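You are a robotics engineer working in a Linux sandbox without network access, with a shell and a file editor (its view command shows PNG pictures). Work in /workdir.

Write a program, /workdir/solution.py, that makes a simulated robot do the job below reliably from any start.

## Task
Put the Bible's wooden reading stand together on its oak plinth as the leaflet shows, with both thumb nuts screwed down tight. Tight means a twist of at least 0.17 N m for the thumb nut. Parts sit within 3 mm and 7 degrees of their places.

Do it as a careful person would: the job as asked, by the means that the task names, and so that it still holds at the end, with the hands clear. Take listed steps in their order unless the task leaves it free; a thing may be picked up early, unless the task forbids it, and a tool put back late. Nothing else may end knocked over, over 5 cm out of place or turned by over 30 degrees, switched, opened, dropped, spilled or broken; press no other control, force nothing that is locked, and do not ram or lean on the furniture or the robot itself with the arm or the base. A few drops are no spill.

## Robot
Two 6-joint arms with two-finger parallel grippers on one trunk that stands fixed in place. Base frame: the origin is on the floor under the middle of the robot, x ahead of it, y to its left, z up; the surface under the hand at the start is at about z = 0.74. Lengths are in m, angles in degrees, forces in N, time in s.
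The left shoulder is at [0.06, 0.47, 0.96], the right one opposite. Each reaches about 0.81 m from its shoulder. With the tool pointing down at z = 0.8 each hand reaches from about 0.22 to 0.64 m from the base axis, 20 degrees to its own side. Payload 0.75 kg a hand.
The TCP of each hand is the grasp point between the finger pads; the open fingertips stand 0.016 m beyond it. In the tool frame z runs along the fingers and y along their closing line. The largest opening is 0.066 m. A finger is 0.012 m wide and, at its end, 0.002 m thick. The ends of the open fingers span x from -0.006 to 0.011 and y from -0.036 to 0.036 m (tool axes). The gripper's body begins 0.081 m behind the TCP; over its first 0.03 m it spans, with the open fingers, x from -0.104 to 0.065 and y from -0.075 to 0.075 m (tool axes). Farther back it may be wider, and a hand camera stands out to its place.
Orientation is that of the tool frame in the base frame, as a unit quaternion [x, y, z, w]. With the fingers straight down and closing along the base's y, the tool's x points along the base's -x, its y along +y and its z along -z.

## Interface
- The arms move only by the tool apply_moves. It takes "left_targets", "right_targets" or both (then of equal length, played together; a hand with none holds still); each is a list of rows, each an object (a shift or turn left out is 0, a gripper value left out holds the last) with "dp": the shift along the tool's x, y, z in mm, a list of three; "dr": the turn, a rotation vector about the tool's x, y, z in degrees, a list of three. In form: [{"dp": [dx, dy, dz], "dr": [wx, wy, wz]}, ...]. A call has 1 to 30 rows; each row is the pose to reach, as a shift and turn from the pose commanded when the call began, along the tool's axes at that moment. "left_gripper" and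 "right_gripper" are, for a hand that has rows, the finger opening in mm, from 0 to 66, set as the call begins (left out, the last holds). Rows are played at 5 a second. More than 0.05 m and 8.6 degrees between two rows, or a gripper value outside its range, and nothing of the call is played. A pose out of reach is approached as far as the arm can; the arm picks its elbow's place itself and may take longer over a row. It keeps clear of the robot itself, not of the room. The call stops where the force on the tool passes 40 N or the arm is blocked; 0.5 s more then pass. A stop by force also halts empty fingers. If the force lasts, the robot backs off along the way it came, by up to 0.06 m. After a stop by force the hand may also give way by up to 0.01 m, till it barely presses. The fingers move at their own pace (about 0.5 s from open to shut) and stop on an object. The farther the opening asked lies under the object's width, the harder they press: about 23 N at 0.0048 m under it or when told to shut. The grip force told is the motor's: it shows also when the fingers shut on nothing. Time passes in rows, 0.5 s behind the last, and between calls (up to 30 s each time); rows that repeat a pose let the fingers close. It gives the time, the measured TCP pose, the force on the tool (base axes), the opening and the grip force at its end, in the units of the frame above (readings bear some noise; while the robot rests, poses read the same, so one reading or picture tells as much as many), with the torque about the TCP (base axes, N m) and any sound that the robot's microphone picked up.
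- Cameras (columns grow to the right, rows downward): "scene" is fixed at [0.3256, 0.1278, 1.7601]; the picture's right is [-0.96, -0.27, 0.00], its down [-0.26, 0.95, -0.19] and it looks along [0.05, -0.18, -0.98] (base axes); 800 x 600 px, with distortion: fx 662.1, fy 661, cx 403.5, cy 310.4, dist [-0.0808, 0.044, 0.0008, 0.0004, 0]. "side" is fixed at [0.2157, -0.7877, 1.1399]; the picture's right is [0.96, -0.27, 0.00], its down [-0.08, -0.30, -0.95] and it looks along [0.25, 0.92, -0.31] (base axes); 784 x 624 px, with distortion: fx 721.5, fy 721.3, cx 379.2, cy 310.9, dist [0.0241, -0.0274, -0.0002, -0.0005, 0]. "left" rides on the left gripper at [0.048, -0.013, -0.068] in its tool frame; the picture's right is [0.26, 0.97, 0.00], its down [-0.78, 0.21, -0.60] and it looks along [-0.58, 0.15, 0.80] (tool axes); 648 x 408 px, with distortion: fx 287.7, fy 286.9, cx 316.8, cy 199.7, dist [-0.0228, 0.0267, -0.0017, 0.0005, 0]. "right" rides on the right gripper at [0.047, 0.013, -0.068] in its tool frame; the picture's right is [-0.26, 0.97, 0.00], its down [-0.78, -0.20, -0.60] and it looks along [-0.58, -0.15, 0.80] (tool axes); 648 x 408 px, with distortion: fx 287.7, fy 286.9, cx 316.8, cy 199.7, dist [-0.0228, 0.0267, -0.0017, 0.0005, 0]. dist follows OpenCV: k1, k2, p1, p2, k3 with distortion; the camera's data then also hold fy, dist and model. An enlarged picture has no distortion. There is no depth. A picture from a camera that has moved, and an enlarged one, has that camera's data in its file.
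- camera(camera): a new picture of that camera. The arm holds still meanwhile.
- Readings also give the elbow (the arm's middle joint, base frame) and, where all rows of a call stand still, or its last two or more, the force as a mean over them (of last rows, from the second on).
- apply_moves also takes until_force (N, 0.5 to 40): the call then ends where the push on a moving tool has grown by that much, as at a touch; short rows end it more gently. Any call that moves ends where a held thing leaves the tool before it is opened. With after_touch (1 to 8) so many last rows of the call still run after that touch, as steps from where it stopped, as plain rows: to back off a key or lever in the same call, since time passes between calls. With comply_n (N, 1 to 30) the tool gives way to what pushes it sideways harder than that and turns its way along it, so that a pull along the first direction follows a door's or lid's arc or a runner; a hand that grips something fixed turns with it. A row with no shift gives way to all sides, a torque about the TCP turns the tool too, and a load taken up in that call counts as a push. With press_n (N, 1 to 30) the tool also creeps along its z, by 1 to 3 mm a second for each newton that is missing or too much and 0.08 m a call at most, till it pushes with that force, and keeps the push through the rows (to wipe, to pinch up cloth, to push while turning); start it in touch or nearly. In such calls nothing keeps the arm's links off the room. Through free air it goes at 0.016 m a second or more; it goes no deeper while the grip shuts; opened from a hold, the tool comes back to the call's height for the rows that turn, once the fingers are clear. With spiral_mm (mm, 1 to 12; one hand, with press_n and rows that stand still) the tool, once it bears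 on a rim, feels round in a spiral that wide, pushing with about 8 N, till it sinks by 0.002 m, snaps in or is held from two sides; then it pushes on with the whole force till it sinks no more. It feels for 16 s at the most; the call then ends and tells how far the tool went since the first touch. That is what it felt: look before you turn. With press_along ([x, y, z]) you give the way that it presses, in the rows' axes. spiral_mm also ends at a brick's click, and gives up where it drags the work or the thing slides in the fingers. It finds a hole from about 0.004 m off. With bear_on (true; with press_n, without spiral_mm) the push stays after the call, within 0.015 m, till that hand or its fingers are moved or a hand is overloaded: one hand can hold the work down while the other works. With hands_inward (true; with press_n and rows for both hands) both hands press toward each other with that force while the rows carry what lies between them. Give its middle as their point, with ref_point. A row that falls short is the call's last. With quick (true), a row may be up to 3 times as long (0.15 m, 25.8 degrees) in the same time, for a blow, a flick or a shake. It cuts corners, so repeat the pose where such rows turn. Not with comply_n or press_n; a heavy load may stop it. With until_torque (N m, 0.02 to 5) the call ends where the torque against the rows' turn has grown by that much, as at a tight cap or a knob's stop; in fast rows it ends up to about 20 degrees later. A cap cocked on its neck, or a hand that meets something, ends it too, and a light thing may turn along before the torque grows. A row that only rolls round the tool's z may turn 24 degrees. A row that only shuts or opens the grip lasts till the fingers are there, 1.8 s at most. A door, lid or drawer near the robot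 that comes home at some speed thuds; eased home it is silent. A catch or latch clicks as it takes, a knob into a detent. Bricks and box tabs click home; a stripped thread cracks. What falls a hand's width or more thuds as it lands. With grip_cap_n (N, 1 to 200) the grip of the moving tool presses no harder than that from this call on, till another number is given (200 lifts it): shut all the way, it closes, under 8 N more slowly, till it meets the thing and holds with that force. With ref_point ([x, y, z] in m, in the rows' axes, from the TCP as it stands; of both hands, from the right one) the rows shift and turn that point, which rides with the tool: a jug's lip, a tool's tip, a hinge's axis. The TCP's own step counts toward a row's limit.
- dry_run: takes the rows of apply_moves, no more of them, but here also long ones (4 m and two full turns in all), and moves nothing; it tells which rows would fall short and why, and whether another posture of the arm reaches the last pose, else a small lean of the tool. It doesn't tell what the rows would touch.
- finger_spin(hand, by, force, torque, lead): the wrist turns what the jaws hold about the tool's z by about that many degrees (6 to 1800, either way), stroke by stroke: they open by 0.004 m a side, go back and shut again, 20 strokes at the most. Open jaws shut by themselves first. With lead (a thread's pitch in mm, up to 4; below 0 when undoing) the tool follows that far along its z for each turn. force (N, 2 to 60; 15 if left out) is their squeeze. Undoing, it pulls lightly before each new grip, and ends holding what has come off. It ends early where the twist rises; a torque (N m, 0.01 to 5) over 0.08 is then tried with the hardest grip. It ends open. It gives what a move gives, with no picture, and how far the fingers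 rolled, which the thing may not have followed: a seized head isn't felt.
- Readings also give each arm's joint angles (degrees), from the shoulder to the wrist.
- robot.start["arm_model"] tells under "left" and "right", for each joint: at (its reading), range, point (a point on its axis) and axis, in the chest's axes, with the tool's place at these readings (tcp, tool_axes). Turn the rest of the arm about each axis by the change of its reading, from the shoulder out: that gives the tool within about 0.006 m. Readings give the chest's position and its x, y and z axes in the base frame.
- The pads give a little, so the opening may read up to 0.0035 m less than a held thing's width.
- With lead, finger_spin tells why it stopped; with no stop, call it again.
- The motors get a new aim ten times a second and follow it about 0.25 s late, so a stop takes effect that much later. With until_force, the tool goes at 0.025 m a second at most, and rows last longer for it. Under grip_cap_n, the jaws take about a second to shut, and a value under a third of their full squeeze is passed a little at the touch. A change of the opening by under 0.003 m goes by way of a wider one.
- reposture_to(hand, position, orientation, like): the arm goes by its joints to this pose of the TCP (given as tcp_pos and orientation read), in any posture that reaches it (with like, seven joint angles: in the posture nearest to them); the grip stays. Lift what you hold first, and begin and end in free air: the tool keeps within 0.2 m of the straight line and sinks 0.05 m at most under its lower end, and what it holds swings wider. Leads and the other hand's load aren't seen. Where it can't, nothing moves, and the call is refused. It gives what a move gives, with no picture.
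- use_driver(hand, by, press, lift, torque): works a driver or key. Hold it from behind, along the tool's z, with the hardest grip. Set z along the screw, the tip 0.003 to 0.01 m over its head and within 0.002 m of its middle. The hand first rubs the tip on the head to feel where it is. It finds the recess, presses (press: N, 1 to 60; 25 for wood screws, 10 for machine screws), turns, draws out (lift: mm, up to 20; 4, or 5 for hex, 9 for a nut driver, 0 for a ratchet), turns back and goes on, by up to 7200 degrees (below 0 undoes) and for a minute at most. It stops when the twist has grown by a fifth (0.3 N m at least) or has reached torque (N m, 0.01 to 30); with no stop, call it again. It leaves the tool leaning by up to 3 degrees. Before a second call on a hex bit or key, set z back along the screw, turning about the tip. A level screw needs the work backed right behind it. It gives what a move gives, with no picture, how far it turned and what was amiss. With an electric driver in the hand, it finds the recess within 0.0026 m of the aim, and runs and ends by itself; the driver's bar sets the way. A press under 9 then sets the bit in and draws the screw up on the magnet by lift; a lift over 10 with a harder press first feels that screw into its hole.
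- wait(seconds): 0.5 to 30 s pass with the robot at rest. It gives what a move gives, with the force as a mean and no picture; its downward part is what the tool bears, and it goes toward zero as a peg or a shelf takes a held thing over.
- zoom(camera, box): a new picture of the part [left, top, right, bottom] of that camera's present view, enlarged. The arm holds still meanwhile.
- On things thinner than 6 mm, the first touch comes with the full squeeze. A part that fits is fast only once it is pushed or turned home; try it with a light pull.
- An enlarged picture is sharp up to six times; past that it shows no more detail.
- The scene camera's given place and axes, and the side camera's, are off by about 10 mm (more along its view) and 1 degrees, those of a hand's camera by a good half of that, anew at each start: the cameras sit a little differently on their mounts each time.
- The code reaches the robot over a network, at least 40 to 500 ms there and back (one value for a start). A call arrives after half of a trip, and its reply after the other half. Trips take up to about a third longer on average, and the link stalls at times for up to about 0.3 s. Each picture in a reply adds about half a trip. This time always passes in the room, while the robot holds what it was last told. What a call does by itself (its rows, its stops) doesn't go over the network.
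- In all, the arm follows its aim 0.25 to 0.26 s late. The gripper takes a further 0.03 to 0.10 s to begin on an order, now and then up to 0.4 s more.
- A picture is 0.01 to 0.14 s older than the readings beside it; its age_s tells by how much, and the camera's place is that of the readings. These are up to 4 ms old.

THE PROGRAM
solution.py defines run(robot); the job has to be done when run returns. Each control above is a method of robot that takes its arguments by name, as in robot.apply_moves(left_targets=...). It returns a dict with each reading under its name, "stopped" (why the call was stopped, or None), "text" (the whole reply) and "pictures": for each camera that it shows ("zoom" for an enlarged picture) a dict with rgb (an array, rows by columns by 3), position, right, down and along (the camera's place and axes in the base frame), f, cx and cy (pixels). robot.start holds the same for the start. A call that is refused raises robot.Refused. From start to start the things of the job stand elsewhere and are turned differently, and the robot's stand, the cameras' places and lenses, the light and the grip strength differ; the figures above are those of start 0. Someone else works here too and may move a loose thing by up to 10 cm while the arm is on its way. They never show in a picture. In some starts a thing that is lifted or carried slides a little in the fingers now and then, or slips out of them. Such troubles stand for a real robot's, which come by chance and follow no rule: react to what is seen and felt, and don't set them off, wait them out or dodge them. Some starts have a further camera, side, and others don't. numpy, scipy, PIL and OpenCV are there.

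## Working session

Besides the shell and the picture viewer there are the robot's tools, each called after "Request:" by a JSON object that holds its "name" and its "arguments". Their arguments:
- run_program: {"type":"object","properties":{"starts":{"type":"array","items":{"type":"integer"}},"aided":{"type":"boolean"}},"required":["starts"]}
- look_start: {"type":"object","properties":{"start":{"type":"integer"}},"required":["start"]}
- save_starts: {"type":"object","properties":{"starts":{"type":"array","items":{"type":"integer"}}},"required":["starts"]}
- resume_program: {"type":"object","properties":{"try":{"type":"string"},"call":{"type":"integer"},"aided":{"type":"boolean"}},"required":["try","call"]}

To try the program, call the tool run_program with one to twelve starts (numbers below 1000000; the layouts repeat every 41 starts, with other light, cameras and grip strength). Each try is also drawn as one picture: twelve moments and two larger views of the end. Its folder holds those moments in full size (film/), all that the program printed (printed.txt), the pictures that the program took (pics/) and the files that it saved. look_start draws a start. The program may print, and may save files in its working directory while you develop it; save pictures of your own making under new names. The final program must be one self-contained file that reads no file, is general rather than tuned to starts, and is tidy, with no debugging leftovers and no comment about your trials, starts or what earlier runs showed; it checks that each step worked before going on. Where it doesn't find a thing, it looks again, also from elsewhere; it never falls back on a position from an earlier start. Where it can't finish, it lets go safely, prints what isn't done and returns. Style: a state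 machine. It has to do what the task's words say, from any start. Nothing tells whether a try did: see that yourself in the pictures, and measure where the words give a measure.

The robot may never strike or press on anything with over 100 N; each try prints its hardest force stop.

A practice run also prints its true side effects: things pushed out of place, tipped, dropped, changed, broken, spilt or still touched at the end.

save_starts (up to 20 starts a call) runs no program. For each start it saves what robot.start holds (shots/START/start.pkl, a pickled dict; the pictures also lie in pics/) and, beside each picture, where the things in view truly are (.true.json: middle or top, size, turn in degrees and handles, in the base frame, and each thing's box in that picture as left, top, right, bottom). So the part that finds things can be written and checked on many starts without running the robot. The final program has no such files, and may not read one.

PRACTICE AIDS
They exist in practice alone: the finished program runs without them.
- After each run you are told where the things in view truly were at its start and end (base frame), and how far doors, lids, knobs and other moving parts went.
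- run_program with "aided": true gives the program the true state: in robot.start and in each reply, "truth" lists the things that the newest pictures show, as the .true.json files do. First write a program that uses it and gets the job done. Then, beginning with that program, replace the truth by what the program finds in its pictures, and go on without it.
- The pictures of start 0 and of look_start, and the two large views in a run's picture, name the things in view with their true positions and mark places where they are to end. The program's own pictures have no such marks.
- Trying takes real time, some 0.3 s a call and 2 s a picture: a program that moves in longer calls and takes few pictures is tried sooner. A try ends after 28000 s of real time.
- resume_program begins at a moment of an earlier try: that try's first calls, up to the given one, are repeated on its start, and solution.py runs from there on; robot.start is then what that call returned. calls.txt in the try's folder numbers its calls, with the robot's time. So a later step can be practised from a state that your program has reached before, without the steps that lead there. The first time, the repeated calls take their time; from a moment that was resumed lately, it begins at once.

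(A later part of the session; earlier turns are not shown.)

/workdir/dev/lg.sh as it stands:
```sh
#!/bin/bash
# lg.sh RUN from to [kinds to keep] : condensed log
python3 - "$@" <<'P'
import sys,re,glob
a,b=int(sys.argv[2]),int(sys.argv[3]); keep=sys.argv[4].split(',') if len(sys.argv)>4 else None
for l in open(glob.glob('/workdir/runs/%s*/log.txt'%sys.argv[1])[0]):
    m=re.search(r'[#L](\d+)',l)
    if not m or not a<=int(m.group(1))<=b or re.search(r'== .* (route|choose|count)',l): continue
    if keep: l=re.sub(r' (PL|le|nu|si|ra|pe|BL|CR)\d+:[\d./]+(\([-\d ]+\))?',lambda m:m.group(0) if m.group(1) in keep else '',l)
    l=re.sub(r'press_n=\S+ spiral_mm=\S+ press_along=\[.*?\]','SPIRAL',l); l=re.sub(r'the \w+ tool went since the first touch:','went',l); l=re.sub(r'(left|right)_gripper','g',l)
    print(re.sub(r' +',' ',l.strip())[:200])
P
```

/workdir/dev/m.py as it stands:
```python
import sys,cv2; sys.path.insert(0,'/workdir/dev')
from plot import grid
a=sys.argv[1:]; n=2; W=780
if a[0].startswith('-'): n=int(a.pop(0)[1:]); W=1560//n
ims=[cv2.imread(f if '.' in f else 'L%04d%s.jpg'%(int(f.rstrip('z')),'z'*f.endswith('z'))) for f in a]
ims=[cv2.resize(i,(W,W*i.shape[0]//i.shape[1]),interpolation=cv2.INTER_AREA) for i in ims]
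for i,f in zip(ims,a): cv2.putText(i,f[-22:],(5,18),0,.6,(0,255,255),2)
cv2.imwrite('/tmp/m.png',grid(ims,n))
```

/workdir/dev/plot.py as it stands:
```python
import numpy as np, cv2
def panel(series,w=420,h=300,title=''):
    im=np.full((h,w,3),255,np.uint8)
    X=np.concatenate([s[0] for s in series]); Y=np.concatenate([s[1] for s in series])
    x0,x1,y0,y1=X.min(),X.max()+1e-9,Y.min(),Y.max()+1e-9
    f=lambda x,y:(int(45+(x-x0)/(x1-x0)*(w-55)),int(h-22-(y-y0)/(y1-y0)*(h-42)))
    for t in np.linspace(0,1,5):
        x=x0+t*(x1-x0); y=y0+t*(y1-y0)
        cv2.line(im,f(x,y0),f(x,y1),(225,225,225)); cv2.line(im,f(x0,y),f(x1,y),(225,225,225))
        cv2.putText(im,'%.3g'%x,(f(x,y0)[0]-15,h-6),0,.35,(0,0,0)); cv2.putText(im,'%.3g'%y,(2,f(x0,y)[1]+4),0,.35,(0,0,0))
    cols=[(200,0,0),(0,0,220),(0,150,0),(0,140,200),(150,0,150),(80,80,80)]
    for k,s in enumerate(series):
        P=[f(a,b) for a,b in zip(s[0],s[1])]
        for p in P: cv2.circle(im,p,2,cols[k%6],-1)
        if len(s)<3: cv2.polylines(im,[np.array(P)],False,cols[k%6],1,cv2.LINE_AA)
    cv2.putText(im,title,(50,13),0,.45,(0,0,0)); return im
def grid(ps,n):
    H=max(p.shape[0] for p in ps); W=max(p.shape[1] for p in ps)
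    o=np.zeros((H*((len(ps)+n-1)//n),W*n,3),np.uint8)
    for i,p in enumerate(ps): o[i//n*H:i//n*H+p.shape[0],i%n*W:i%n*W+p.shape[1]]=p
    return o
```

```bash
cd /workdir; dev/lg.sh 032_start35 240 345 nu,le,PL | cut -c1-170
```

```text
#240 337s n28 r [ 355.2 -121.5 795.3] F[0 0 7] o23.8 tz0.00 until_torque=0.16
#241 338s n2 r [ 356. -119.9 795.4] F[1 3 3] o35.8 tz0.04 g=36.0
#242 341s n15 r [ 355.4 -120.6 795.1] F[0 0 3] o35.8 tz0.04
L243 r ok 0.8s PL22:0.84/1.0(-0 6 0) le30:0.85/0.5(-0 6 -2) nu68:0.83/0.8(1 6 -2)
#244 343s n2 r [ 355.3 -120.3 795. ] F[1 0 3] o23.8 tz-0.06 g=0.0
#245 351s n28 r [ 355.3 -120.3 794.1] F[-1 0 2] o23.8 tz-0.02 until_torque=0.16
#246 353s n2 r [ 355. -120.7 794. ] F[-5 -7 2] o35.8 tz-0.07 g=36.0
#247 356s n15 r [ 356.5 -119.8 793.7] F[0 0 3] o35.8 tz-0.07
#248 357s n2 r [ 355.8 -120.6 793.5] F[11 11 -6] o35.8 tz-0.07
#249 358s n2 r [ 355.5 -120.9 794.9] F[10 13 -5] o35.8 tz0.09
#250 359s n2 r [ 355.1 -120.7 794.9] F[8 9 0] o23.8 tz-0.01 g=0.0
#251 366s n28 r [ 354.7 -121.3 794.9] F[4 2 0] o23.8 tz0.10 until_torque=0.16
#252 367s n2 r [ 354.8 -121. 795.1] F[ 4 6 -4] o35.8 tz0.08 g=36.0
#253 370s n15 r [ 354.6 -119.8 795.6] F[ 5 5 -5] o35.8 tz-0.03
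L254 r ok 0.8s PL22:0.87/1.0(1 6 0) le30:0.87/0.5(0 7 -2) nu68:0.87/0.8(1 6 -2)
#255 372s n2 r [ 355. -120.8 795.2] F[ 6 7 -2] o35.8 tz-0.06
#256 373s n2 r [ 354.8 -120.8 795.2] F[6 7 0] o23.8 tz0.05 g=0.0
#257 379s n28 r [ 349.9 -117.2 794.8] F[1 1 3] o21.1 tz-0.50 until_torque=0.16 stopped in row 26 (right hand): the torque grew by the amount asked
#258 380s n1 r [ 349.7 -117.2 794.8] F[-7 -8 0] o21.1 tz-0.11
#259 381s n1 r [ 349.7 -116.8 794.8] F[0 0 0] o21.0 tz0.14
#260 382s n1 r [ 349.7 -116.7 794.8] F[1 1 0] o20.8 tz0.23
#261 382s n1 r [ 349.9 -116.4 794.9] F[4 4 1] o20.6 tz0.14
#262 383s n1 r [ 350. -116.1 794.9] F[5 6 2] o20.6 tz0.16
#263 384s n1 r [ 350. -115.9 794.9] F[5 6 2] o20.4 tz0.22
#264 385s n1 r [ 349.2 -116. 794.7] F[-1 -2 0] o20.1 tz0.24
#265 386s n1 r [ 349.3 -115.8 794.7] F[2 4 2] o19.9 tz0.19
#266 386s n1 r [ 349.4 -115.6 794.7] F[2 3 2] o19.9 tz0.26
#267 387s n1 r [ 349.3 -115.6 794.7] F[-3 -4 0] o19.9 tz0.41
#268 388s n1 r [ 349.4 -115.5 794.8] F[-2 -4 0] o19.8 tz0.51
#269 389s n2 r [ 350.5 -116.3 794.9] F[-2 -2 -1] o35.8 tz-0.05 g=36.0
#270 390s n2 r [ 350.2 -115.9 794.9] F[-1 1 -1] o41.8 tz0.08 g=42.0
#271 392s n5 r [ 349.4 -118.1 820. ] F[-1 0 -8] o41.8 tz-0.09
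L272 r ok 1.0s PL318:0.61/0.8(1 7 0) le231:0.29/0.3(1 7 -2) nu66:0.85/0.9(1 7 0)
== #272 392s/387s check nu
!! #272 TROUBLE no hand can get at the thumb nut
== #272 392s/387s recover nu
#273 394s n2 r [ 348.1 -119.2 827.2] F[ 0 -1 -8] o41.8 tz0.09
#274 398s n20 r [ 336.8 -589.8 1034.8] F[10 -4 3] o41.8 tz-0.01
#275 400s n3 r [ 334.9 -589.9 1034.5] F[11 -4 5] o41.8 tz0.02
== #275 400s/390s search nu
L277 S ok 1.0s PL416:0.87/1.0(-2 3 0) le187:0.78/0.7(-2 3 -2) nu56:0.89/0.8(-1 3 0)
L278 S ok 1.5s
L279 S ok 1.5s PL202:0.85/1.0(-2 3 0) le83:0.80/0.7(-1 2 -2)
L280 S ok 1.3s
L281 S ok 1.4s PL239:0.86/1.0(-2 3 0) le103:0.80/0.6(-1 2 -2)
== #285 400s/408s make_way nu
== #285 400s/409s approach nu r[-1 0 13 t25 c2.3]
#286 415s n28 r [287.3 88.8 814.1] F[ -6 -15 4] o41.8 tz0.02 g=42.0
L287 r ok 1.2s nu74:0.90/1.0(-1 6 0)
== #287 415s/413s pick nu
#288 418s n5 r [297.2 105.6 777.3] F[ -7 -17 4] o41.8 tz-0.03
L289 r ok 0.8s nu77:0.86/1.0(-1 6 0)
#290 419s n3 r [298.6 112.8 762.9] F[ -8 -19 4] o41.8 tz0.04
#291 420s n2 r [298.3 116.8 762.4] F[ -7 -18 4] o41.8 tz-0.06
#292 421s n2 r [299.5 121.5 762.3] F[ -7 -19 5] o41.8 tz-0.09
#293 422s n2 r [298.7 122.2 762.5] F[-1 0 3] o23.8 tz0.08 g=0.0
#294 424s n5 r [298.3 121.5 775.5] F[ 6 11 -9] o23.8 tz-0.04
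L295 r ok 0.7s nu41:0.89/1.0(-1 6 1) HOLD p[-3. 0.3 22. ] r[ 0. 156.11 -0.32]
== #295 424s/420s lay_down nu
#296 425s n2 r [298.4 120.8 782.9] F[ 6 11 -8] o23.8 tz-0.05
#297 429s n17 r [316.5 -41.4 791.7] F[ 8 14 -7] o23.8 tz-0.06
#298 430s n2 r [316.1 -41.9 783.7] F[ 0 -1 5] o23.8 tz-0.17
L299 r ok 0.9s PL73:0.67/0.9(0 2 0) le20:0.75/0.9(1 1 -2) nu41:0.94/1.0(-0 4 -1) HOLD p[-3.3 0.4 22.4] r[ 0.04 156.24 -0.21]
#300 432s n3 r [319. -44.4 771.8] F[-2 -3 3] o23.8 tz-0.07
#301 433s n4 r [319.5 -43.7 763. ] F[0 0 5] o23.8 tz-0.18
#302 435s n2 r [319.6 -43.5 762.9] F[1 2 4] o41.8 tz-0.17 g=42.0
#303 437s n7 r [300.5 -42.6 809.6] F[ 6 13 -8] o41.8 tz0.23
L304 r ok 0.9s PL140:0.69/0.9(0 3 0) le47:0.86/0.8(0 2 -2) nu74:0.88/1.0(-1 4 0)
== #304 437s/428s make_way nu
== #304 437s/428s approach nu r[-3 0 12 t0 c0.0]
#305 439s n5 r [324.1 -46.7 818.1] F[ -9 -13 2] o41.8 tz0.03 g=42.0
L306 r ok 0.8s PL170:0.75/0.9(-1 3 0) le56:0.79/0.7(-1 2 -1) nu58:0.85/1.0(-1 4 0)
== #306 439s/430s pick nu
#307 441s n4 r [325. -44.5 783.4] F[2 2 5] o41.8 tz0.06
L308 r ok 0.8s PL114:0.81/0.9(-0 3 0) le11:0.92/0.5(-0 2 -1) nu63:0.84/1.0(-1 4 0)
#309 442s n3 r [322.6 -46. 766.5] F[-5 -8 4] o41.8 tz0.07
#310 444s n2 r [322.4 -45.4 763.6] F[ -7 -11 4] o41.8 tz-0.08
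#311 444s n2 r [322.4 -44.5 759.8] F[ -8 -12 4] o41.8 tz-0.11
#312 446s n2 r [322.6 -44.2 759.8] F[ -6 -11 4] o23.8 tz-0.09 g=0.0
#313 447s n5 r [322.1 -45. 775.7] F[ 2 2 -9] o23.8 tz0.01
L314 r ok 0.8s PL68:0.85/0.9(-0 3 0) le7:0.95/1.0(-0 2 -1) nu38:0.80/1.0(-0 5 -1) HOLD p[-1. 0.1 20.5] r[ 0.02 -178.93 -0.36]
== #314 447s/435s insert nu
#315 449s n2 r [321.7 -45.3 790.6] F[ 0 1 -8] o23.8 tz0.03
#316 452s n14 r [ 352.4 -330.1 839.2] F[10 6 -5] o23.8 tz0.04
#317 453s n2 r [ 351.3 -330.6 827.3] F[1 2 5] o23.8 tz0.07
L318 r ok 0.9s PL144:0.75/1.0(-0 4 0) le50:0.78/0.5(-1 4 -1) nu36:0.80/1.0(-1 5 0) HOLD p[-0.8 0. 20.2] r[ 0.01 -179.19 -0.32]
#319 455s n3 r [ 351.3 -329.7 814.7] F[2 0 5] o23.8 tz-0.04
L320 r ok 0.8s PL130:0.81/1.0(-0 5 0) le48:0.79/0.5(-1 4 -1) nu36:0.85/1.0(-1 5 0) HOLD p[-0.7 0. 20.2] r[ 0.01 -179.1 -0.42]
#321 456s n2 r [ 351.1 -329.7 811.4] F[3 1 5] o23.8 tz0.01
#322 457s n2 r [ 351.3 -329.8 808.3] F[2 0 5] o23.8 tz-0.03
#323 458s n2 r [ 349.9 -328.8 806.3] F[-1 0 4] o23.8 tz0.04
#324 459s n2 r [ 350.8 -329.3 806.4] F[0 0 2] o23.8 tz-0.08
#325 461s n4 r [ 353.2 -328.4 802.9] F[-1 1 14] o23.8 tz0.00
#326 462s n3 r [ 354. -327. 800.4] F[ 2 2 14] o23.8 tz0.13
L327 r ok 1.1s PL136:0.81/1.0(0 4 0) le50:0.79/0.5(-0 4 -1) nu38:0.85/0.9(1 5 -3) HOLD p[-5. 0.4 18.7] r[ -0.54 161.72 -1.4 ]
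#328 464s n3 r [ 354.2 -328.2 814.1] F[ 0 1 -9] o23.8 tz-0.08
#329 467s n11 r [ 350.5 -337. 814.7] F[10 4 -6] o23.8 tz0.17
L330 r ok 1.1s PL270:0.79/1.0(0 5 0) le70:0.66/0.6(0 5 -2) nu40:0.84/1.0(1 6 0) HOLD p[-5.5 0.5 19. ] r[ -0.57 161.1 -1.46]
#331 468s n2 r [ 349.8 -338.2 809.2] F[3 1 6] o23.8 tz0.21
#332 469s n2 r [ 348.5 -336.9 806.8] F[3 2 5] o23.8 tz0.14
#333 470s n2 r [ 348.2 -336.8 804.3] F[ 3 -1 5] o23.8 tz0.17
#334 472s n4 r [ 347.7 -336.5 797. ] F[-1 -1 6] o23.8 tz0.01
#335 473s n3 r [ 347.8 -335.9 795.1] F[-5 -4 17] o23.8 tz0.23
L336 r ok 1.1s PL220:0.88/1.0(1 4 0) le36:0.65/0.4(1 4 -2) nu38:0.84/1.0(0 5 -1) HOLD p[-4.8 0.5 17.1] r[ -0.56 161.76 -1.45]
#337 475s n2 r [ 346.9 -337.5 791.6] F[-1 -3 4] o36.0 tz0.02 g=36.0
== #337 475s/460s screw nu
#338 476s n5 r [ 342.7 -335.2 790.1] F[-4 1 2] o36.0 tz-0.13
L339 r ok 1.7s PL105:0.81/1.0(-1 5 0) le90:0.79/0.8(-2 4 -2) nu66:0.83/0.9(-2 5 0)
#340 REFUSED apply_moves row 1 steps farther than a row can; nothing moved
!! #340 TROUBLE row 1 steps farther than a row can; nothing moved
== #340 476s/466s recover nu
#341 479s n4 r [ 341.2 -335.2 839.4] F[-1 0 -9] o35.8 tz-0.15
#342 484s n25 r [ 321.8 -587.4 1027.4] F[ 1 0 -6] o35.8 tz0.05
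== #342 484s/469s search nu
L344 S ok 1.2s PL418:0.83/1.0(-1 3 0) le185:0.70/0.6(-2 3 -2) nu54:0.90/0.8(-2 3 0)
L345 S ok 1.3s
```

```bash
cd /workdir; dev/lg.sh 032_start35 425 530 si,le,PL | cut -c1-190
```

```text
L425 l ok 0.8s si31:0.82/0.8(2 7 -3) si84:0.82/1.0(1 6 1) HOLD p[ 0.6 12.6 66.7] r[-115.09 113.69 25.39]
== #425 629s/611s lay_down si
#426 632s n3 l [603.3 137.7 840.1] F[ 2 -1 -8] o11.4 tz-0.06
#427 638s n25 l [355.3 -26.8 838.7] F[ 14 -17 -6] o11.4 tz-0.13
#428 639s n2 l [353.8 -26.1 831.4] F[-8 9 2] o11.4 tz0.09
L429 l ok 1.0s PL163:0.88/0.8(0 2 0) si30:0.82/0.9(-0 8 2) HOLD p[ 0.4 13.3 65.6] r[-113.39 113.16 27.34]
#430 640s n3 l [354.6 -30.2 818.7] F[ 2 -3 4] o11.4 tz-0.16
#431 642s n4 l [353.5 -30.4 809.5] F[-1 2 7] o11.4 tz-0.19
#432 643s n2 l [353.3 -30.5 809.5] F[1 0 1] o32.4 tz-0.05 g=32.0
#433 645s n7 l [363. -10.2 853.4] F[ 13 -14 -4] o32.4 tz0.20
L434 l ok 1.1s PL182:0.84/0.7(-0 4 0) si107:0.78/0.8(0 8 -0) le52:0.29/0.1(-2 6 -1)
== #434 645s/624s make_way si
== #434 645s/624s approach si r[0 22 74 t0 c0.6]
#435 648s n3 l [361.2 -8.3 882. ] F[-1 -1 -7] o32.4 tz0.13
#436 653s n23 l [ 319.6 563. 1029.3] F[11 3 2] o32.4 tz0.02
#437 658s n22 r [339.6 -34.7 902.3] F[ -9 -14 -1] o32.4 tz0.00 g=32.0
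#438 659s n3 r [346.7 -30.8 879.9] F[1 3 4] o32.4 tz-0.01
L439 r ok 1.1s PL128:0.76/1.0(-1 4 0) si85:0.71/0.7(-1 7 0) si108:0.82/1.0(0 6 0)
== #439 659s/632s pick si
#440 661s n4 r [345.7 -37.3 840.4] F[3 3 4] o32.4 tz-0.05
L441 r ok 0.9s PL115:0.72/1.0(-1 5 0) si63:0.70/0.4(-1 6 0) si47:0.84/1.0(-0 5 0) le13:0.51/0.8(-2 5 -1)
#442 663s n2 r [345.8 -37. 827.7] F[ 0 -1 4] o32.4 tz-0.08
#443 664s n2 r [346.9 -36.1 824.5] F[-4 -7 2] o32.4 tz-0.03
#444 665s n2 r [346.2 -36.5 821.8] F[ -7 -11 3] o32.4 tz0.03
#445 666s n2 r [347. -34.7 821.6] F[ -6 -10 2] o32.4 tz0.09
#446 667s n2 r [347.3 -34.2 821.6] F[-1 -3 4] o11.2 tz-0.05 g=0.0
#447 669s n6 r [346.9 -34.7 842.6] F[ 2 0 -8] o11.2 tz-0.02
L448 r NO 1.1s PL34:0.74/1.0(-1 5 0) si20:0.12/0.6(2 11 20) le8:0.69/0.5(-3 5 -1) HOLD p[ 0. 18.1 81.6] r[127.17 127.17 -0.24]
!! #448 TROUBLE the right camera does not show the notched side where it should be
== #448 669s/639s recover si
#449 671s n2 r [347.2 -34.3 843.4] F[-3 -4 -7] o11.2 tz0.03
== #449 671s/640s search si
L451 S ok 1.2s PL256:0.93/1.0(-1 2 0) le85:0.80/0.9(-2 3 -1)
L452 S ok 1.5s si173:0.90/1.0(-2 4 0)
L453 S ok 1.6s PL164:0.89/1.0(-1 2 0) le72:0.81/0.8(-2 3 -0)
L454 S ok 1.3s
L455 S ok 1.5s PL179:0.91/1.0(-1 2 0) le86:0.79/0.8(-2 3 -0)
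== #456 671s/651s make_way si
== #456 671s/652s insert si
#457 682s n25 r [ 447.6 -148.3 896.4] F[ 8 7 -6] o11.2 tz0.00
#458 683s n3 r [ 452.3 -144.6 862.4] F[2 2 4] o11.2 tz-0.02
L460 r ok 2.7s PL171:0.73/1.0(-1 3 0) si12:0.18/0.8(-3 2 19) le122:0.71/0.7(-3 3 0) HOLD p[ 0. 18.1 81.6] r[127.17 127.17 -0.24]
#461 686s n3 r [ 451.9 -142.5 861.8] F[-1 -1 15] o11.2 tz0.00
L463 r ok 2.6s PL176:0.69/1.0(-1 3 0) si38:0.17/0.7(-4 1 18) le133:0.71/0.8(-3 3 0) HOLD p[ 0. 18.1 81.6] r[127.17 127.17 -0.24]
#464 688s n2 r [ 451.3 -139.1 861.2] F[ 2 1 21] o11.5 tz-0.03
#465 689s n2 r [ 449.8 -138.8 856.4] F[ 2 1 22] o11.5 tz-0.07
#466 690s n2 r [ 443.8 -138.6 848. ] F[-12 -9 20] o11.5 tz0.02
#467 691s n2 r [ 444.1 -138.2 847.9] F[-17 -14 22] o11.4 tz0.01
#468 692s n2 r [ 444.1 -137. 847.8] F[-8 -5 29] o11.5 tz-0.08
#469 693s n2 r [ 444.2 -137. 847.9] F[-19 -12 29] o11.5 tz0.01
#470 694s n4 r [ 445.4 -139.5 842.9] F[-2 -1 -3] o11.2 tz0.06 stopped in row 3 (right hand): the force on the tool passed its limit at 40 N (the readings are from after the stop)
!! #470 TROUBLE the right arm was stopped in row 3 (right hand): the force on the tool passed its limit at 40 N (the readings are from after the stop); the commanded pose is now the measured
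== #470 694s/673s recover si
#471 696s n4 r [ 445.1 -137.9 881.3] F[ 1 0 -8] o11.2 tz0.01
#472 697s n2 r [ 446.1 -137.2 883.7] F[17 14 -2] o11.2 tz0.01
== #472 697s/675s search si
L474 S ok 1.3s PL134:0.83/0.9(-1 3 0) le77:0.82/0.7(-2 3 0)
L475 S ok 1.5s si173:0.89/1.0(-2 4 0)
L476 S ok 1.5s PL34:0.85/1.0(-0 3 0) le21:0.86/0.7(-2 3 0)
L477 S ok 1.5s
L478 S ok 1.5s PL54:0.84/1.0(-0 3 0) le38:0.82/0.7(-2 3 0)
== #479 697s/687s make_way si
== #479 697s/687s insert si
#480 703s n2 r [ 447.7 -138.7 883.8] F[14 12 -3] o11.2 tz-0.05
#481 704s n3 r [ 447.5 -139.3 865.3] F[3 2 4] o11.2 tz-0.01
L483 r ok 2.3s PL172:0.78/1.0(-1 3 0) si39:0.78/0.9(2 4 2) le122:0.74/0.7(-2 3 1) HOLD p[ 0.3 17.1 82.8] r[123.66 122.53 -10.35]
#484 708s n6 r [ 445.7 -145. 850.6] F[-14 -10 -1] o11.2 tz-0.01
L486 r ok 2.1s PL157:0.81/0.9(-1 3 0) si36:0.77/0.9(3 4 -1) le177:0.66/0.9(-2 3 1) HOLD p[ 0.3 17. 86.2] r[123.4 122.63 -10.17]
#487 710s n2 r [ 445.6 -144.9 850.5] F[-14 -11 0] o11.2 tz-0.02
#488 710s n2 r [ 445.4 -143.8 848.4] F[-3 -2 0] o11.2 tz-0.03
#489 712s n2 r [ 445.1 -143.6 848.2] F[4 4 2] o11.2 tz-0.01
#490 713s n4 r [ 444.9 -144.2 844.7] F[-2 -3 6] o11.2 tz-0.06
#491 714s n2 r [ 443.1 -144.3 844.6] F[-11 -10 0] o11.2 tz-0.03
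#492 732s n2 r [ 447.3 -143.6 833.4] F[-13 -11 10] o11.2 tz-0.08 SPIRAL went [0.0001, 0.0003, -0.0052]
L493 r NO 0.9s PL24:0.44/1.0(-1 3 0) si21:0.17/0.9(4 4 -7) le18:0.45/0.7(-2 3 1) HOLD p[ 0.3 17. 86.2] r[123.4 122.63 -10.17]
!! #493 TROUBLE the right camera does not show the plinth where it should be
== #493 732s/721s recover si
#494 734s n5 r [ 446. -143.5 873.8] F[-1 0 -8] o11.2 tz-0.05
#495 735s n2 r [ 445.9 -144.5 877.3] F[ 4 2 -7] o11.2 tz0.06
== #495 735s/724s search si
L497 S ok 1.3s PL145:0.82/0.9(-1 3 0) le135:0.78/0.8(-2 3 1)
L498 S ok 1.6s si173:0.88/1.0(-2 4 0)
L499 S ok 1.4s PL42:0.86/1.0(-0 3 0) le35:0.79/0.8(-2 3 1)
L500 S ok 1.5s
L501 S ok 1.5s PL62:0.81/1.0(-0 3 0) le56:0.76/0.8(-2 3 1)
== #502 735s/735s make_way si
== #502 735s/735s insert si
#503 741s n2 r [ 446.7 -145.2 883.9] F[-8 -6 -4] o11.2 tz-0.03
#504 742s n2 r [ 447.4 -143.1 880.1] F[15 11 -1] o11.2 tz0.09
#505 743s n2 r [ 446.3 -143.6 864.5] F[12 8 0] o11.2 tz0.05
L507 r ok 3.8s PL179:0.81/1.0(-0 3 0) si30:0.39/0.9(3 5 -7) le194:0.63/0.8(-2 3 1) HOLD p[ 0.3 17. 86.2] r[123.4 122.63 -10.17]
#508 747s n3 r [ 443.9 -144.5 850.8] F[2 3 4] o11.2 tz0.06
L510 r ok 2.6s PL172:0.78/1.0(-1 3 0) si23:0.39/0.9(3 5 -7) le213:0.62/0.8(-3 3 1) HOLD p[ 0.3 17. 86.2] r[123.4 122.63 -10.17]
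#511 750s n2 r [ 444.3 -144.7 850.1] F[ 9 7 -1] o11.2 tz0.08
#512 751s n2 r [ 444.2 -144.9 847.1] F[14 11 -2] o11.2 tz0.04
#513 752s n2 r [ 443.5 -145.7 847.9] F[-12 -9 -1] o11.2 tz-0.01
#514 753s n2 r [ 444. -145.4 845.2] F[-13 -11 0] o11.2 tz0.01
#515 754s n2 r [ 445.2 -143.8 846.8] F[-3 -2 -3] o11.2 tz0.09
#516 755s n2 r [ 445.4 -143.8 847. ] F[ 5 4 -3] o11.2 tz-0.03
#517 756s n4 r [ 446.6 -144.2 840.6] F[3 2 4] o11.2 tz0.02
#518 758s n4 r [ 445.1 -144.2 833.5] F[2 0 6] o11.2 tz0.07
#519 759s n3 r [ 445.5 -143.8 833.3] F[ 1 0 10] o11.2 tz0.11
L520 r NO 1.0s PL22:0.44/1.0(-1 3 0) si21:0.17/0.9(4 5 -7) le33:0.61/0.6(-3 3 1) HOLD p[ 0.3 17. 86.2] r[123.4 122.63 -10.17]
!! #520 TROUBLE the right camera does not show the plinth where it should be
== #520 759s/754s recover si
#521 761s n5 r [ 444.3 -144. 887.6] F[ 0 1 -8] o11.2 tz-0.06
#522 762s n2 r [ 444.7 -143.7 890. ] F[-1 -1 -8] o11.2 tz-0.02
== #522 762s/757s search si
```

```bash
cd /workdir/runs/032_start35; ls L044* L046* L048* L049*; python3 ../../dev/m.py -2 L0441.jpg L0448.jpg L0460.jpg L0460z.jpg L0486.jpg L0493.jpg
```

```text
L0441.jpg
L0448.jpg
L0460.jpg
L0460z.jpg
L0463.jpg
L0463z.jpg
L0483.jpg
L0483z.jpg
L0486.jpg
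L0486z.jpg
L0493.jpg
L0497.jpg
L0498.jpg
L0499.jpg
```

View /tmp/m.png

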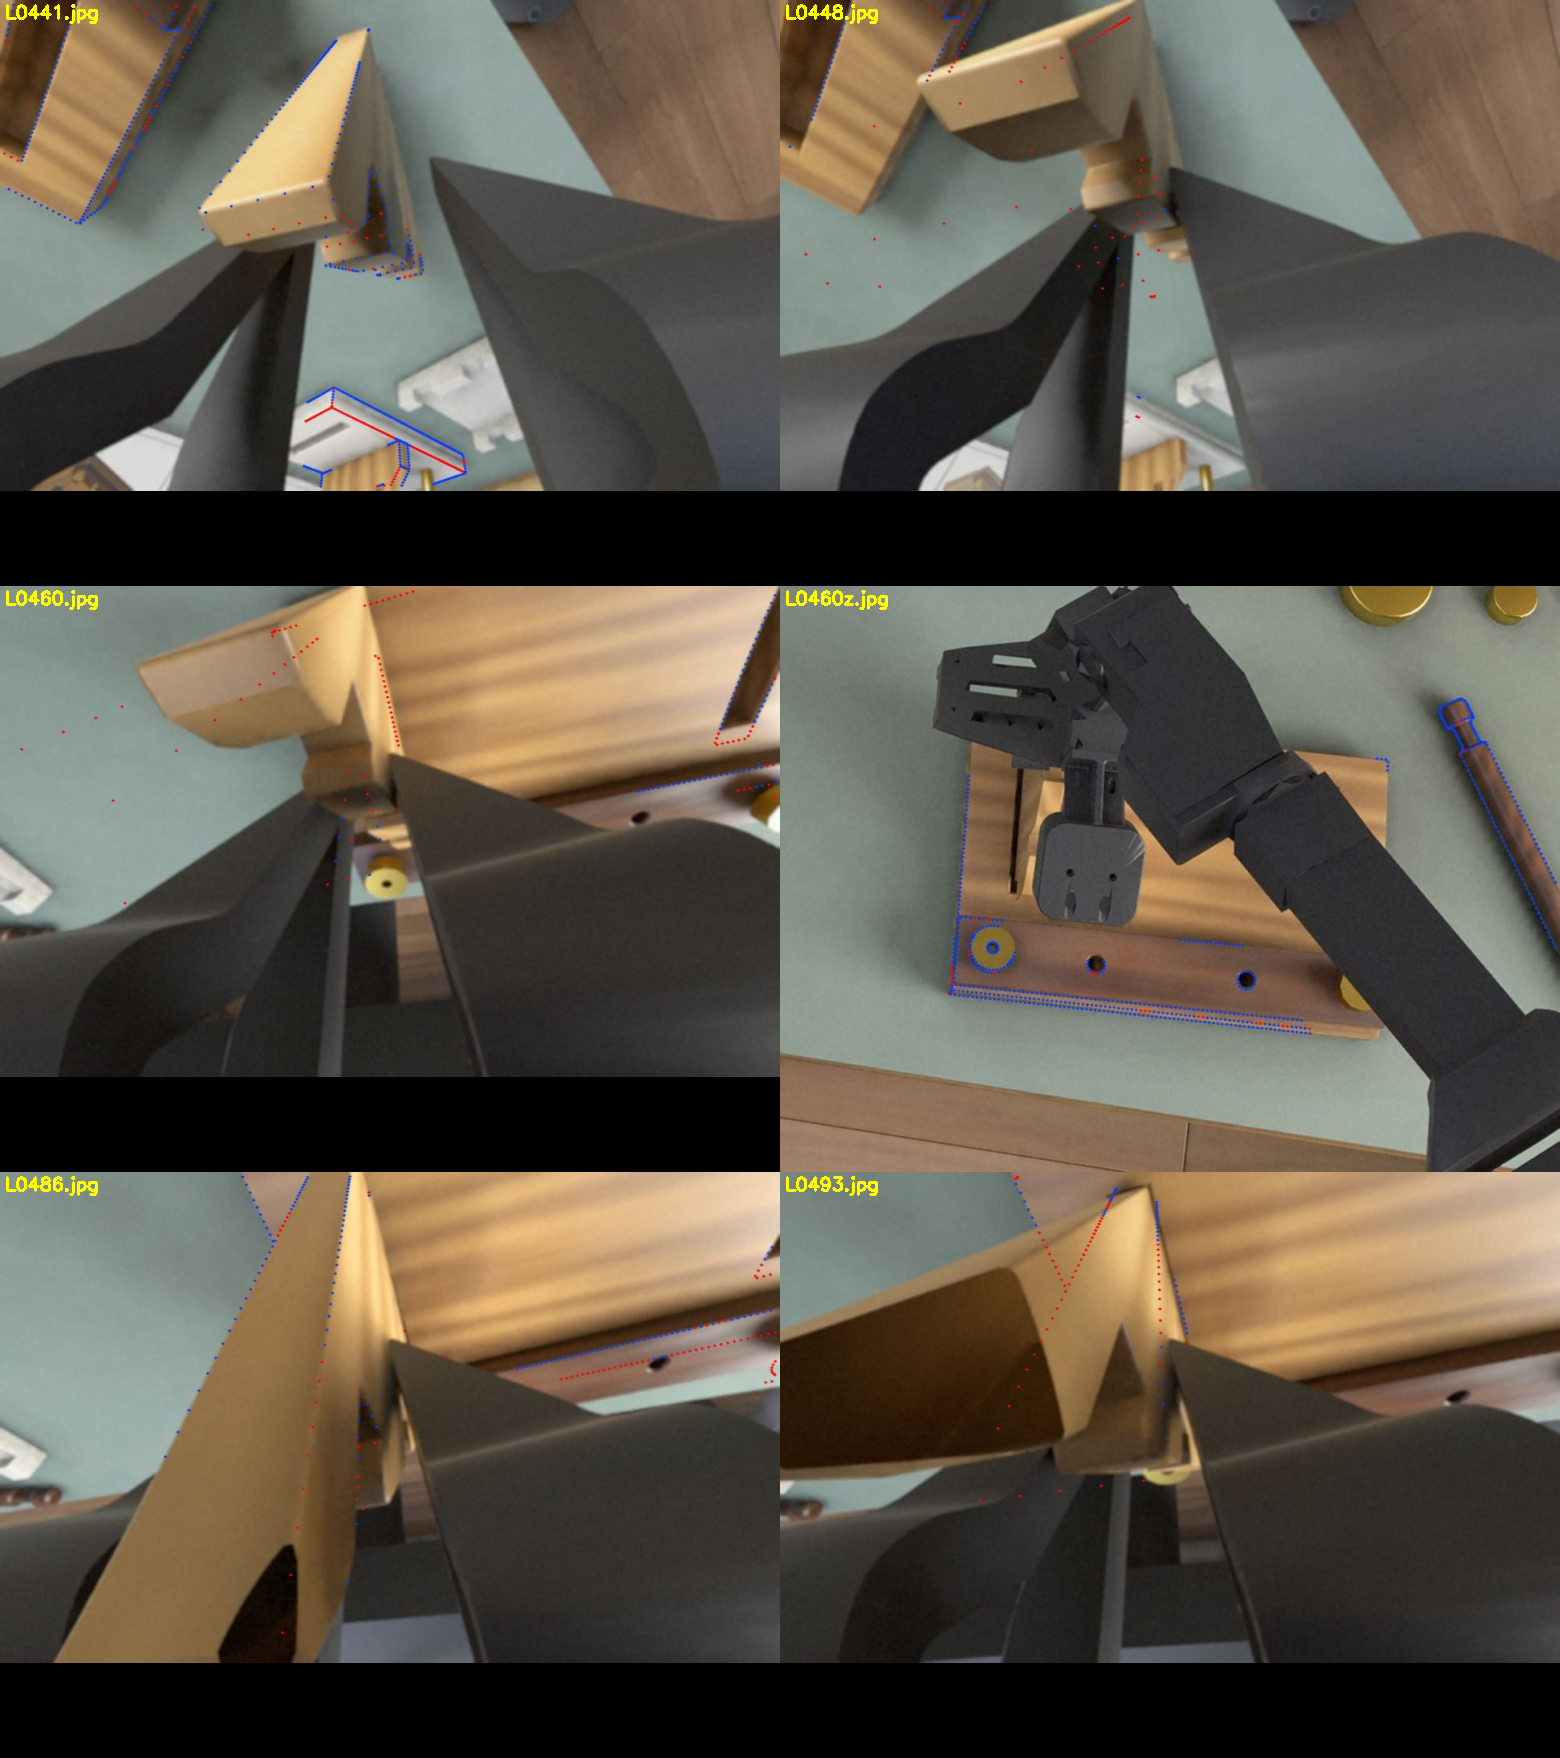

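```bash
cd /workdir; dev/lg.sh 032_start37 490 545 ra,si,PL | cut -c1-210
```

```text
L490 r ok 1.1s ra68:0.05/0.0(-13 6 -12) ra92:0.10/0.5(-8 -3 -12) ra42:0.83/0.8(-3 -11 1) HOLD p[ 0. 0.4 11.8] r[ 0.16 164.79 0.23]
== #490 819s/768s insert ra
#491 821s n3 r [277.5 109.6 801.2] F[ 1 2 -8] o14.8 tz0.05
#492 825s n17 r [ 417.6 -232. 874.5] F[12 7 -4] o14.8 tz0.04
#493 826s n3 r [ 415.3 -232.2 841.6] F[0 0 4] o14.8 tz0.07
L495 r ok 2.4s PL100:0.91/0.9(1 -12 0) si56:0.91/1.0(1 -11 0) ra42:0.92/0.8(3 -11 -1) HOLD p[-0.1 0.3 11.2] r[ -0.14 164.22 0.25]
#496 829s n3 r [ 416.5 -230.1 833.1] F[3 1 4] o14.8 tz0.10
L498 r ok 2.5s PL98:0.91/0.9(1 -11 0) si62:0.92/0.9(1 -11 1) ra42:0.89/0.8(3 -11 -1) HOLD p[-0. 0.4 11.1] r[ -0.16 164.61 0.26]
#499 831s n2 r [ 414.5 -231.2 826.9] F[-10 -6 0] o14.8 tz-0.06
#500 832s n2 r [ 414.1 -230.6 825.9] F[-8 -5 2] o14.8 tz0.07
#501 833s n2 r [ 414.7 -230.3 824.9] F[-8 -5 2] o14.8 tz0.07
#502 834s n2 r [ 415.2 -228.8 824.1] F[-6 -2 3] o14.8 tz0.13
#503 835s n2 r [ 417.4 -229.4 823.8] F[-3 -3 2] o14.8 tz-0.04
#504 836s n2 r [ 415.4 -228.3 824. ] F[0 2 0] o14.8 tz-0.01
#505 838s n4 r [ 415.5 -229.5 817.7] F[1 2 5] o14.8 tz0.05
#506 839s n4 r [ 415.6 -230.1 811.4] F[3 1 5] o14.8 tz0.07
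#507 840s n4 r [ 416.3 -230. 805.3] F[2 1 6] o14.8 tz0.14
#508 842s n4 r [ 416.7 -229.8 802.4] F[2 0 7] o14.8 tz0.14
#509 843s n3 r [ 416.9 -229.4 802.3] F[ 3 0 10] o14.8 tz0.15
L510 r ok 1.0s PL40:0.97/0.9(1 -11 0) si18:0.80/1.0(2 -10 0) ra42:0.81/0.7(2 -12 -1) HOLD p[ 0.1 0.4 10.8] r[ 0.29 165.14 0.2 ]
#511 845s n2 r [ 414.8 -229. 798.7] F[3 2 3] o31.6 tz-0.01 g=32.0
#512 847s n7 r [ 412.3 -244.6 845.2] F[ 0 0 -8] o31.6 tz-0.10
L514 r ok 2.4s PL147:0.89/0.9(1 -11 0) si121:0.86/1.0(1 -11 0) ra109:0.64/0.8(2 -13 -2)
== #514 847s/795s check ra
!! #514 TROUBLE the round rail does not sit in its place
== #514 847s/795s recover ra
#515 852s n16 r [ 314.1 -571.8 1033.2] F[10 -4 3] o31.6 tz0.04
== #515 852s/798s search ra
L517 S ok 1.4s PL256:0.75/0.9(2 -12 0) si90:0.83/1.0(4 -12 -0) si98:0.81/0.9(1 -11 0)
L518 S ok 1.7s ra232:0.70/0.8(-2 -6 -12) ra140:0.79/0.8(-3 -7 -12)
L519 S ok 1.9s ra231:0.83/0.8(-2 -7 -12) ra232:0.81/0.8(-3 -7 -12)
L520 S ok 1.8s ra232:0.81/0.8(-2 -7 -12) ra231:0.81/0.8(-3 -7 -12)
L521 S ok 1.8s ra230:0.82/0.8(-2 -7 -12) ra232:0.80/0.8(-3 -7 -12)
== #523 852s/811s make_way ra
== #523 852s/811s check ra
== #523 852s/813s approach ra l[-5 0 6 t45 c3.7]
#524 866s n19 l [441. 214.4 854. ] F[-10 3 3] o24.2 tz-0.25 g=24.0
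#525 867s n4 l [443. 215.1 805.4] F[-10 4 6] o24.2 tz-0.24
L526 l NO 1.7s ra82:0.39/0.9(-2 -7 -12) ra46:0.49/0.9(-8 -7 -12)
!! #526 TROUBLE the left camera does not show the round rail where it should be
== #526 867s/819s recover ra
#527 870s n4 l [440.7 210.8 850.7] F[ 7 -2 -7] o24.2 tz0.16
#528 875s n20 l [ 329.9 591.3 1035. ] F[10 4 2] o24.2 tz0.02
== #528 875s/822s search ra
L530 S ok 1.4s PL248:0.78/1.0(2 -12 0) si91:0.84/1.0(4 -12 -0) si106:0.80/1.0(1 -11 0) ra239:0.67/0.7(3 -11 -1)
L531 S ok 1.5s ra124:0.80/0.8(-3 -7 -12)
L532 S ok 1.4s ra231:0.81/0.8(-3 -7 -12)
L533 S ok 1.5s ra232:0.80/0.8(-3 -7 -12)
== #534 875s/830s make_way ra
== #534 875s/832s approach ra l[0 0 -1 t0 c0.0]
#535 885s n18 l [420.6 159.8 825.6] F[-9 8 2] o32.4 tz0.03 g=32.0
L536 l ok 1.1s ra119:0.81/0.9(-4 0 -12) ra142:0.70/0.9(-3 -13 -0)
== #536 885s/836s pick ra
#537 887s n4 l [427.4 160.2 788.9] F[0 0 5] o32.4 tz-0.07
L538 l ok 0.9s ra95:0.55/0.9(-6 4 -12) ra131:0.69/0.8(-3 -12 -1)
#539 889s n3 l [427.8 161.6 774.9] F[ 2 -1 5] o32.4 tz0.03
#540 890s n2 l [426.4 162.9 770. ] F[ 0 -1 4] o32.4 tz0.06
#541 891s n2 l [427.7 164.5 767.2] F[-5 5 4] o32.4 tz0.07
#542 892s n2 l [427.2 163.8 766.4] F[-6 4 3] o32.4 tz-0.04
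#543 894s n2 l [426.9 162.9 766.1] F[-5 5 4] o14.8 tz-0.03 g=0.0
#544 896s n7 l [425.1 163.6 797.3] F[ 1 -1 -9] o14.8 tz0.00
L545 l ok 1.0s ra51:0.61/1.0(-5 2 -12) ra49:0.91/0.8(-2 -11 -1) HOLD p[ 3.4 -0.2 6.6] r[ 0.49 -179.46 -0.01]
== #545 896s/843s hand_over ra r[-30 0 -1 t0 c1.9] at p[411.6 0.3 877.4] r[-67.5 -0.79 -0.16]
```

```bash
cd /workdir; dev/lg.sh 032_start37 668 700 pe,le,PL | cut -c1-210; grep -n "stopped in row" runs/032_start37/log.txt | cut -c1-200
```

```text
#668 1083s n3 l [541.6 143.1 841.6] F[ 1 0 -8] o11.7 tz-0.25
#669 1089s n27 l [ 380.1 -178.3 866.5] F[-12 19 4] o11.7 tz-0.14
#670 1090s n2 l [ 380.8 -179.1 859.8] F[ 2 -2 3] o11.7 tz-0.08
L671 l ok 1.2s PL69:0.87/0.9(2 -13 0) pe96:0.75/0.9(2 -15 0) le73:0.55/0.8(2 -14 1) HOLD p[-7.2 -0.7 62.9] r[ 0.07 131.93 0.05]
#672 1092s n3 l [ 379.7 -178.6 846.2] F[-4 6 4] o11.7 tz-0.04
L673 l ok 1.0s PL74:0.74/0.9(2 -13 0) pe96:0.84/0.8(2 -15 1) le100:0.60/0.7(2 -14 0) HOLD p[-6.8 -0.5 62.7] r[ 0.02 132.06 -0.03]
#674 1094s n2 l [ 377.4 -179.4 842.3] F[-13 20 5] o11.7 tz0.12
#675 1095s n2 l [ 377.6 -180.2 841.7] F[-13 20 4] o11.7 tz0.10
#676 1096s n2 l [ 377. -181.6 843.1] F[ 4 -6 1] o11.7 tz-0.17
#677 1097s n2 l [ 377.1 -181.4 842.8] F[1 0 1] o11.7 tz0.07
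#678 1098s n2 l [ 376.1 -180.8 838. ] F[ 8 -12 0] o11.7 tz-0.15
#679 1100s n4 l [ 375.5 -179.9 831.8] F[-13 20 4] o11.7 tz0.12
#680 1101s n4 l [ 376.5 -181.3 828.3] F[ 0 -1 3] o11.7 tz-0.09
#681 1102s n3 l [ 376.3 -181.4 827.7] F[-10 14 8] o11.7 tz-0.17
L682 l ok 1.7s PL45:0.69/0.9(2 -13 0) pe77:0.84/0.8(2 -15 1) le112:0.63/0.7(2 -14 0) HOLD p[-7.2 -0.7 62.4] r[ 0.6 130.03 1.19]
#683 1106s n2 l [ 376. -181.8 827.8] F[ 5 -8 -1] o28.9 tz-0.12 g=28.8
#684 1108s n7 l [ 372.3 -144.1 857.3] F[ 12 -19 -7] o28.9 tz-0.16
L686 l ok 2.9s PL221:0.71/0.9(1 -12 0) pe111:0.83/0.8(0 -12 2) le239:0.62/0.8(2 -13 1)
== #686 1108s/1045s check pe
!! #686 TROUBLE the page peg does not sit in its place
== #686 1108s/1045s recover pe
#687 1116s n29 l [ 335.9 599.4 1032.2] F[9 5 2] o28.9 tz0.00
== #687 1116s/1049s search pe
L689 S ok 1.6s PL166:0.69/0.9(1 -12 0) le186:0.60/0.8(1 -13 1)
L690 S ok 1.4s pe49:0.88/0.8(-3 -9 -0)
L691 S ok 1.3s pe49:0.90/0.8(-3 -9 -0)
== #693 1116s/1056s make_way pe
== #693 1116s/1056s check pe
== #693 1116s/1057s approach pe l[-1 0 23 t58 c2.0]
#694 1126s n22 l [541.6 130.5 798.6] F[-9 9 6] o28.9 tz0.22 g=28.8
#695 1127s n2 l [545.7 132.9 800.6] F[-6 6 4] o28.9 tz-0.16
L696 l ok 0.8s pe96:0.85/0.8(-3 -9 0)
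== #696 1127s/1061s pick pe
#697 1129s n4 l [576.2 144.9 783.5] F[-10 10 6] o28.9 tz0.29
L698 l ok 0.7s pe90:0.92/0.8(-3 -9 0)
#699 1130s n3 l [587.3 147.2 777. ] F[-11 11 6] o28.9 tz0.29
#700 1131s n2 l [591.2 145.9 776.1] F[-12 12 7] o28.9 tz-0.26
125:   #135 175s n2 r [ 371.5 -226.9  776. ] F[2 1 4] o37.4 tz-0.02 press_n=7 spiral_mm=3.5 press_along=[-0.04  0.01  1.  ] the right tool went since the first touch: [-0.0054, -0.0044, -0.0256] | sto
141:   #152 194s n2 r [ 369.4 -226.6  774.8] F[0 0 1] o47.2 tz-0.05 right_gripper=56.0 stopped in row 1 (right hand): the force on the tool passed its limit at 40 N (the readings are from after the st
215:   #217 335s n28 r [ 376.7 -122.7  792.8] F[-2 -2  0] o23.4 tz-0.13 until_torque=0.16 stopped in row 19 (right hand): the torque grew by the amount asked
350:   #337 553s n28 r [ 361.2 -326.8  792.8] F[0 1 0] o23.4 tz-0.24 until_torque=0.16 stopped in row 20 (right hand): the torque grew by the amount asked
```

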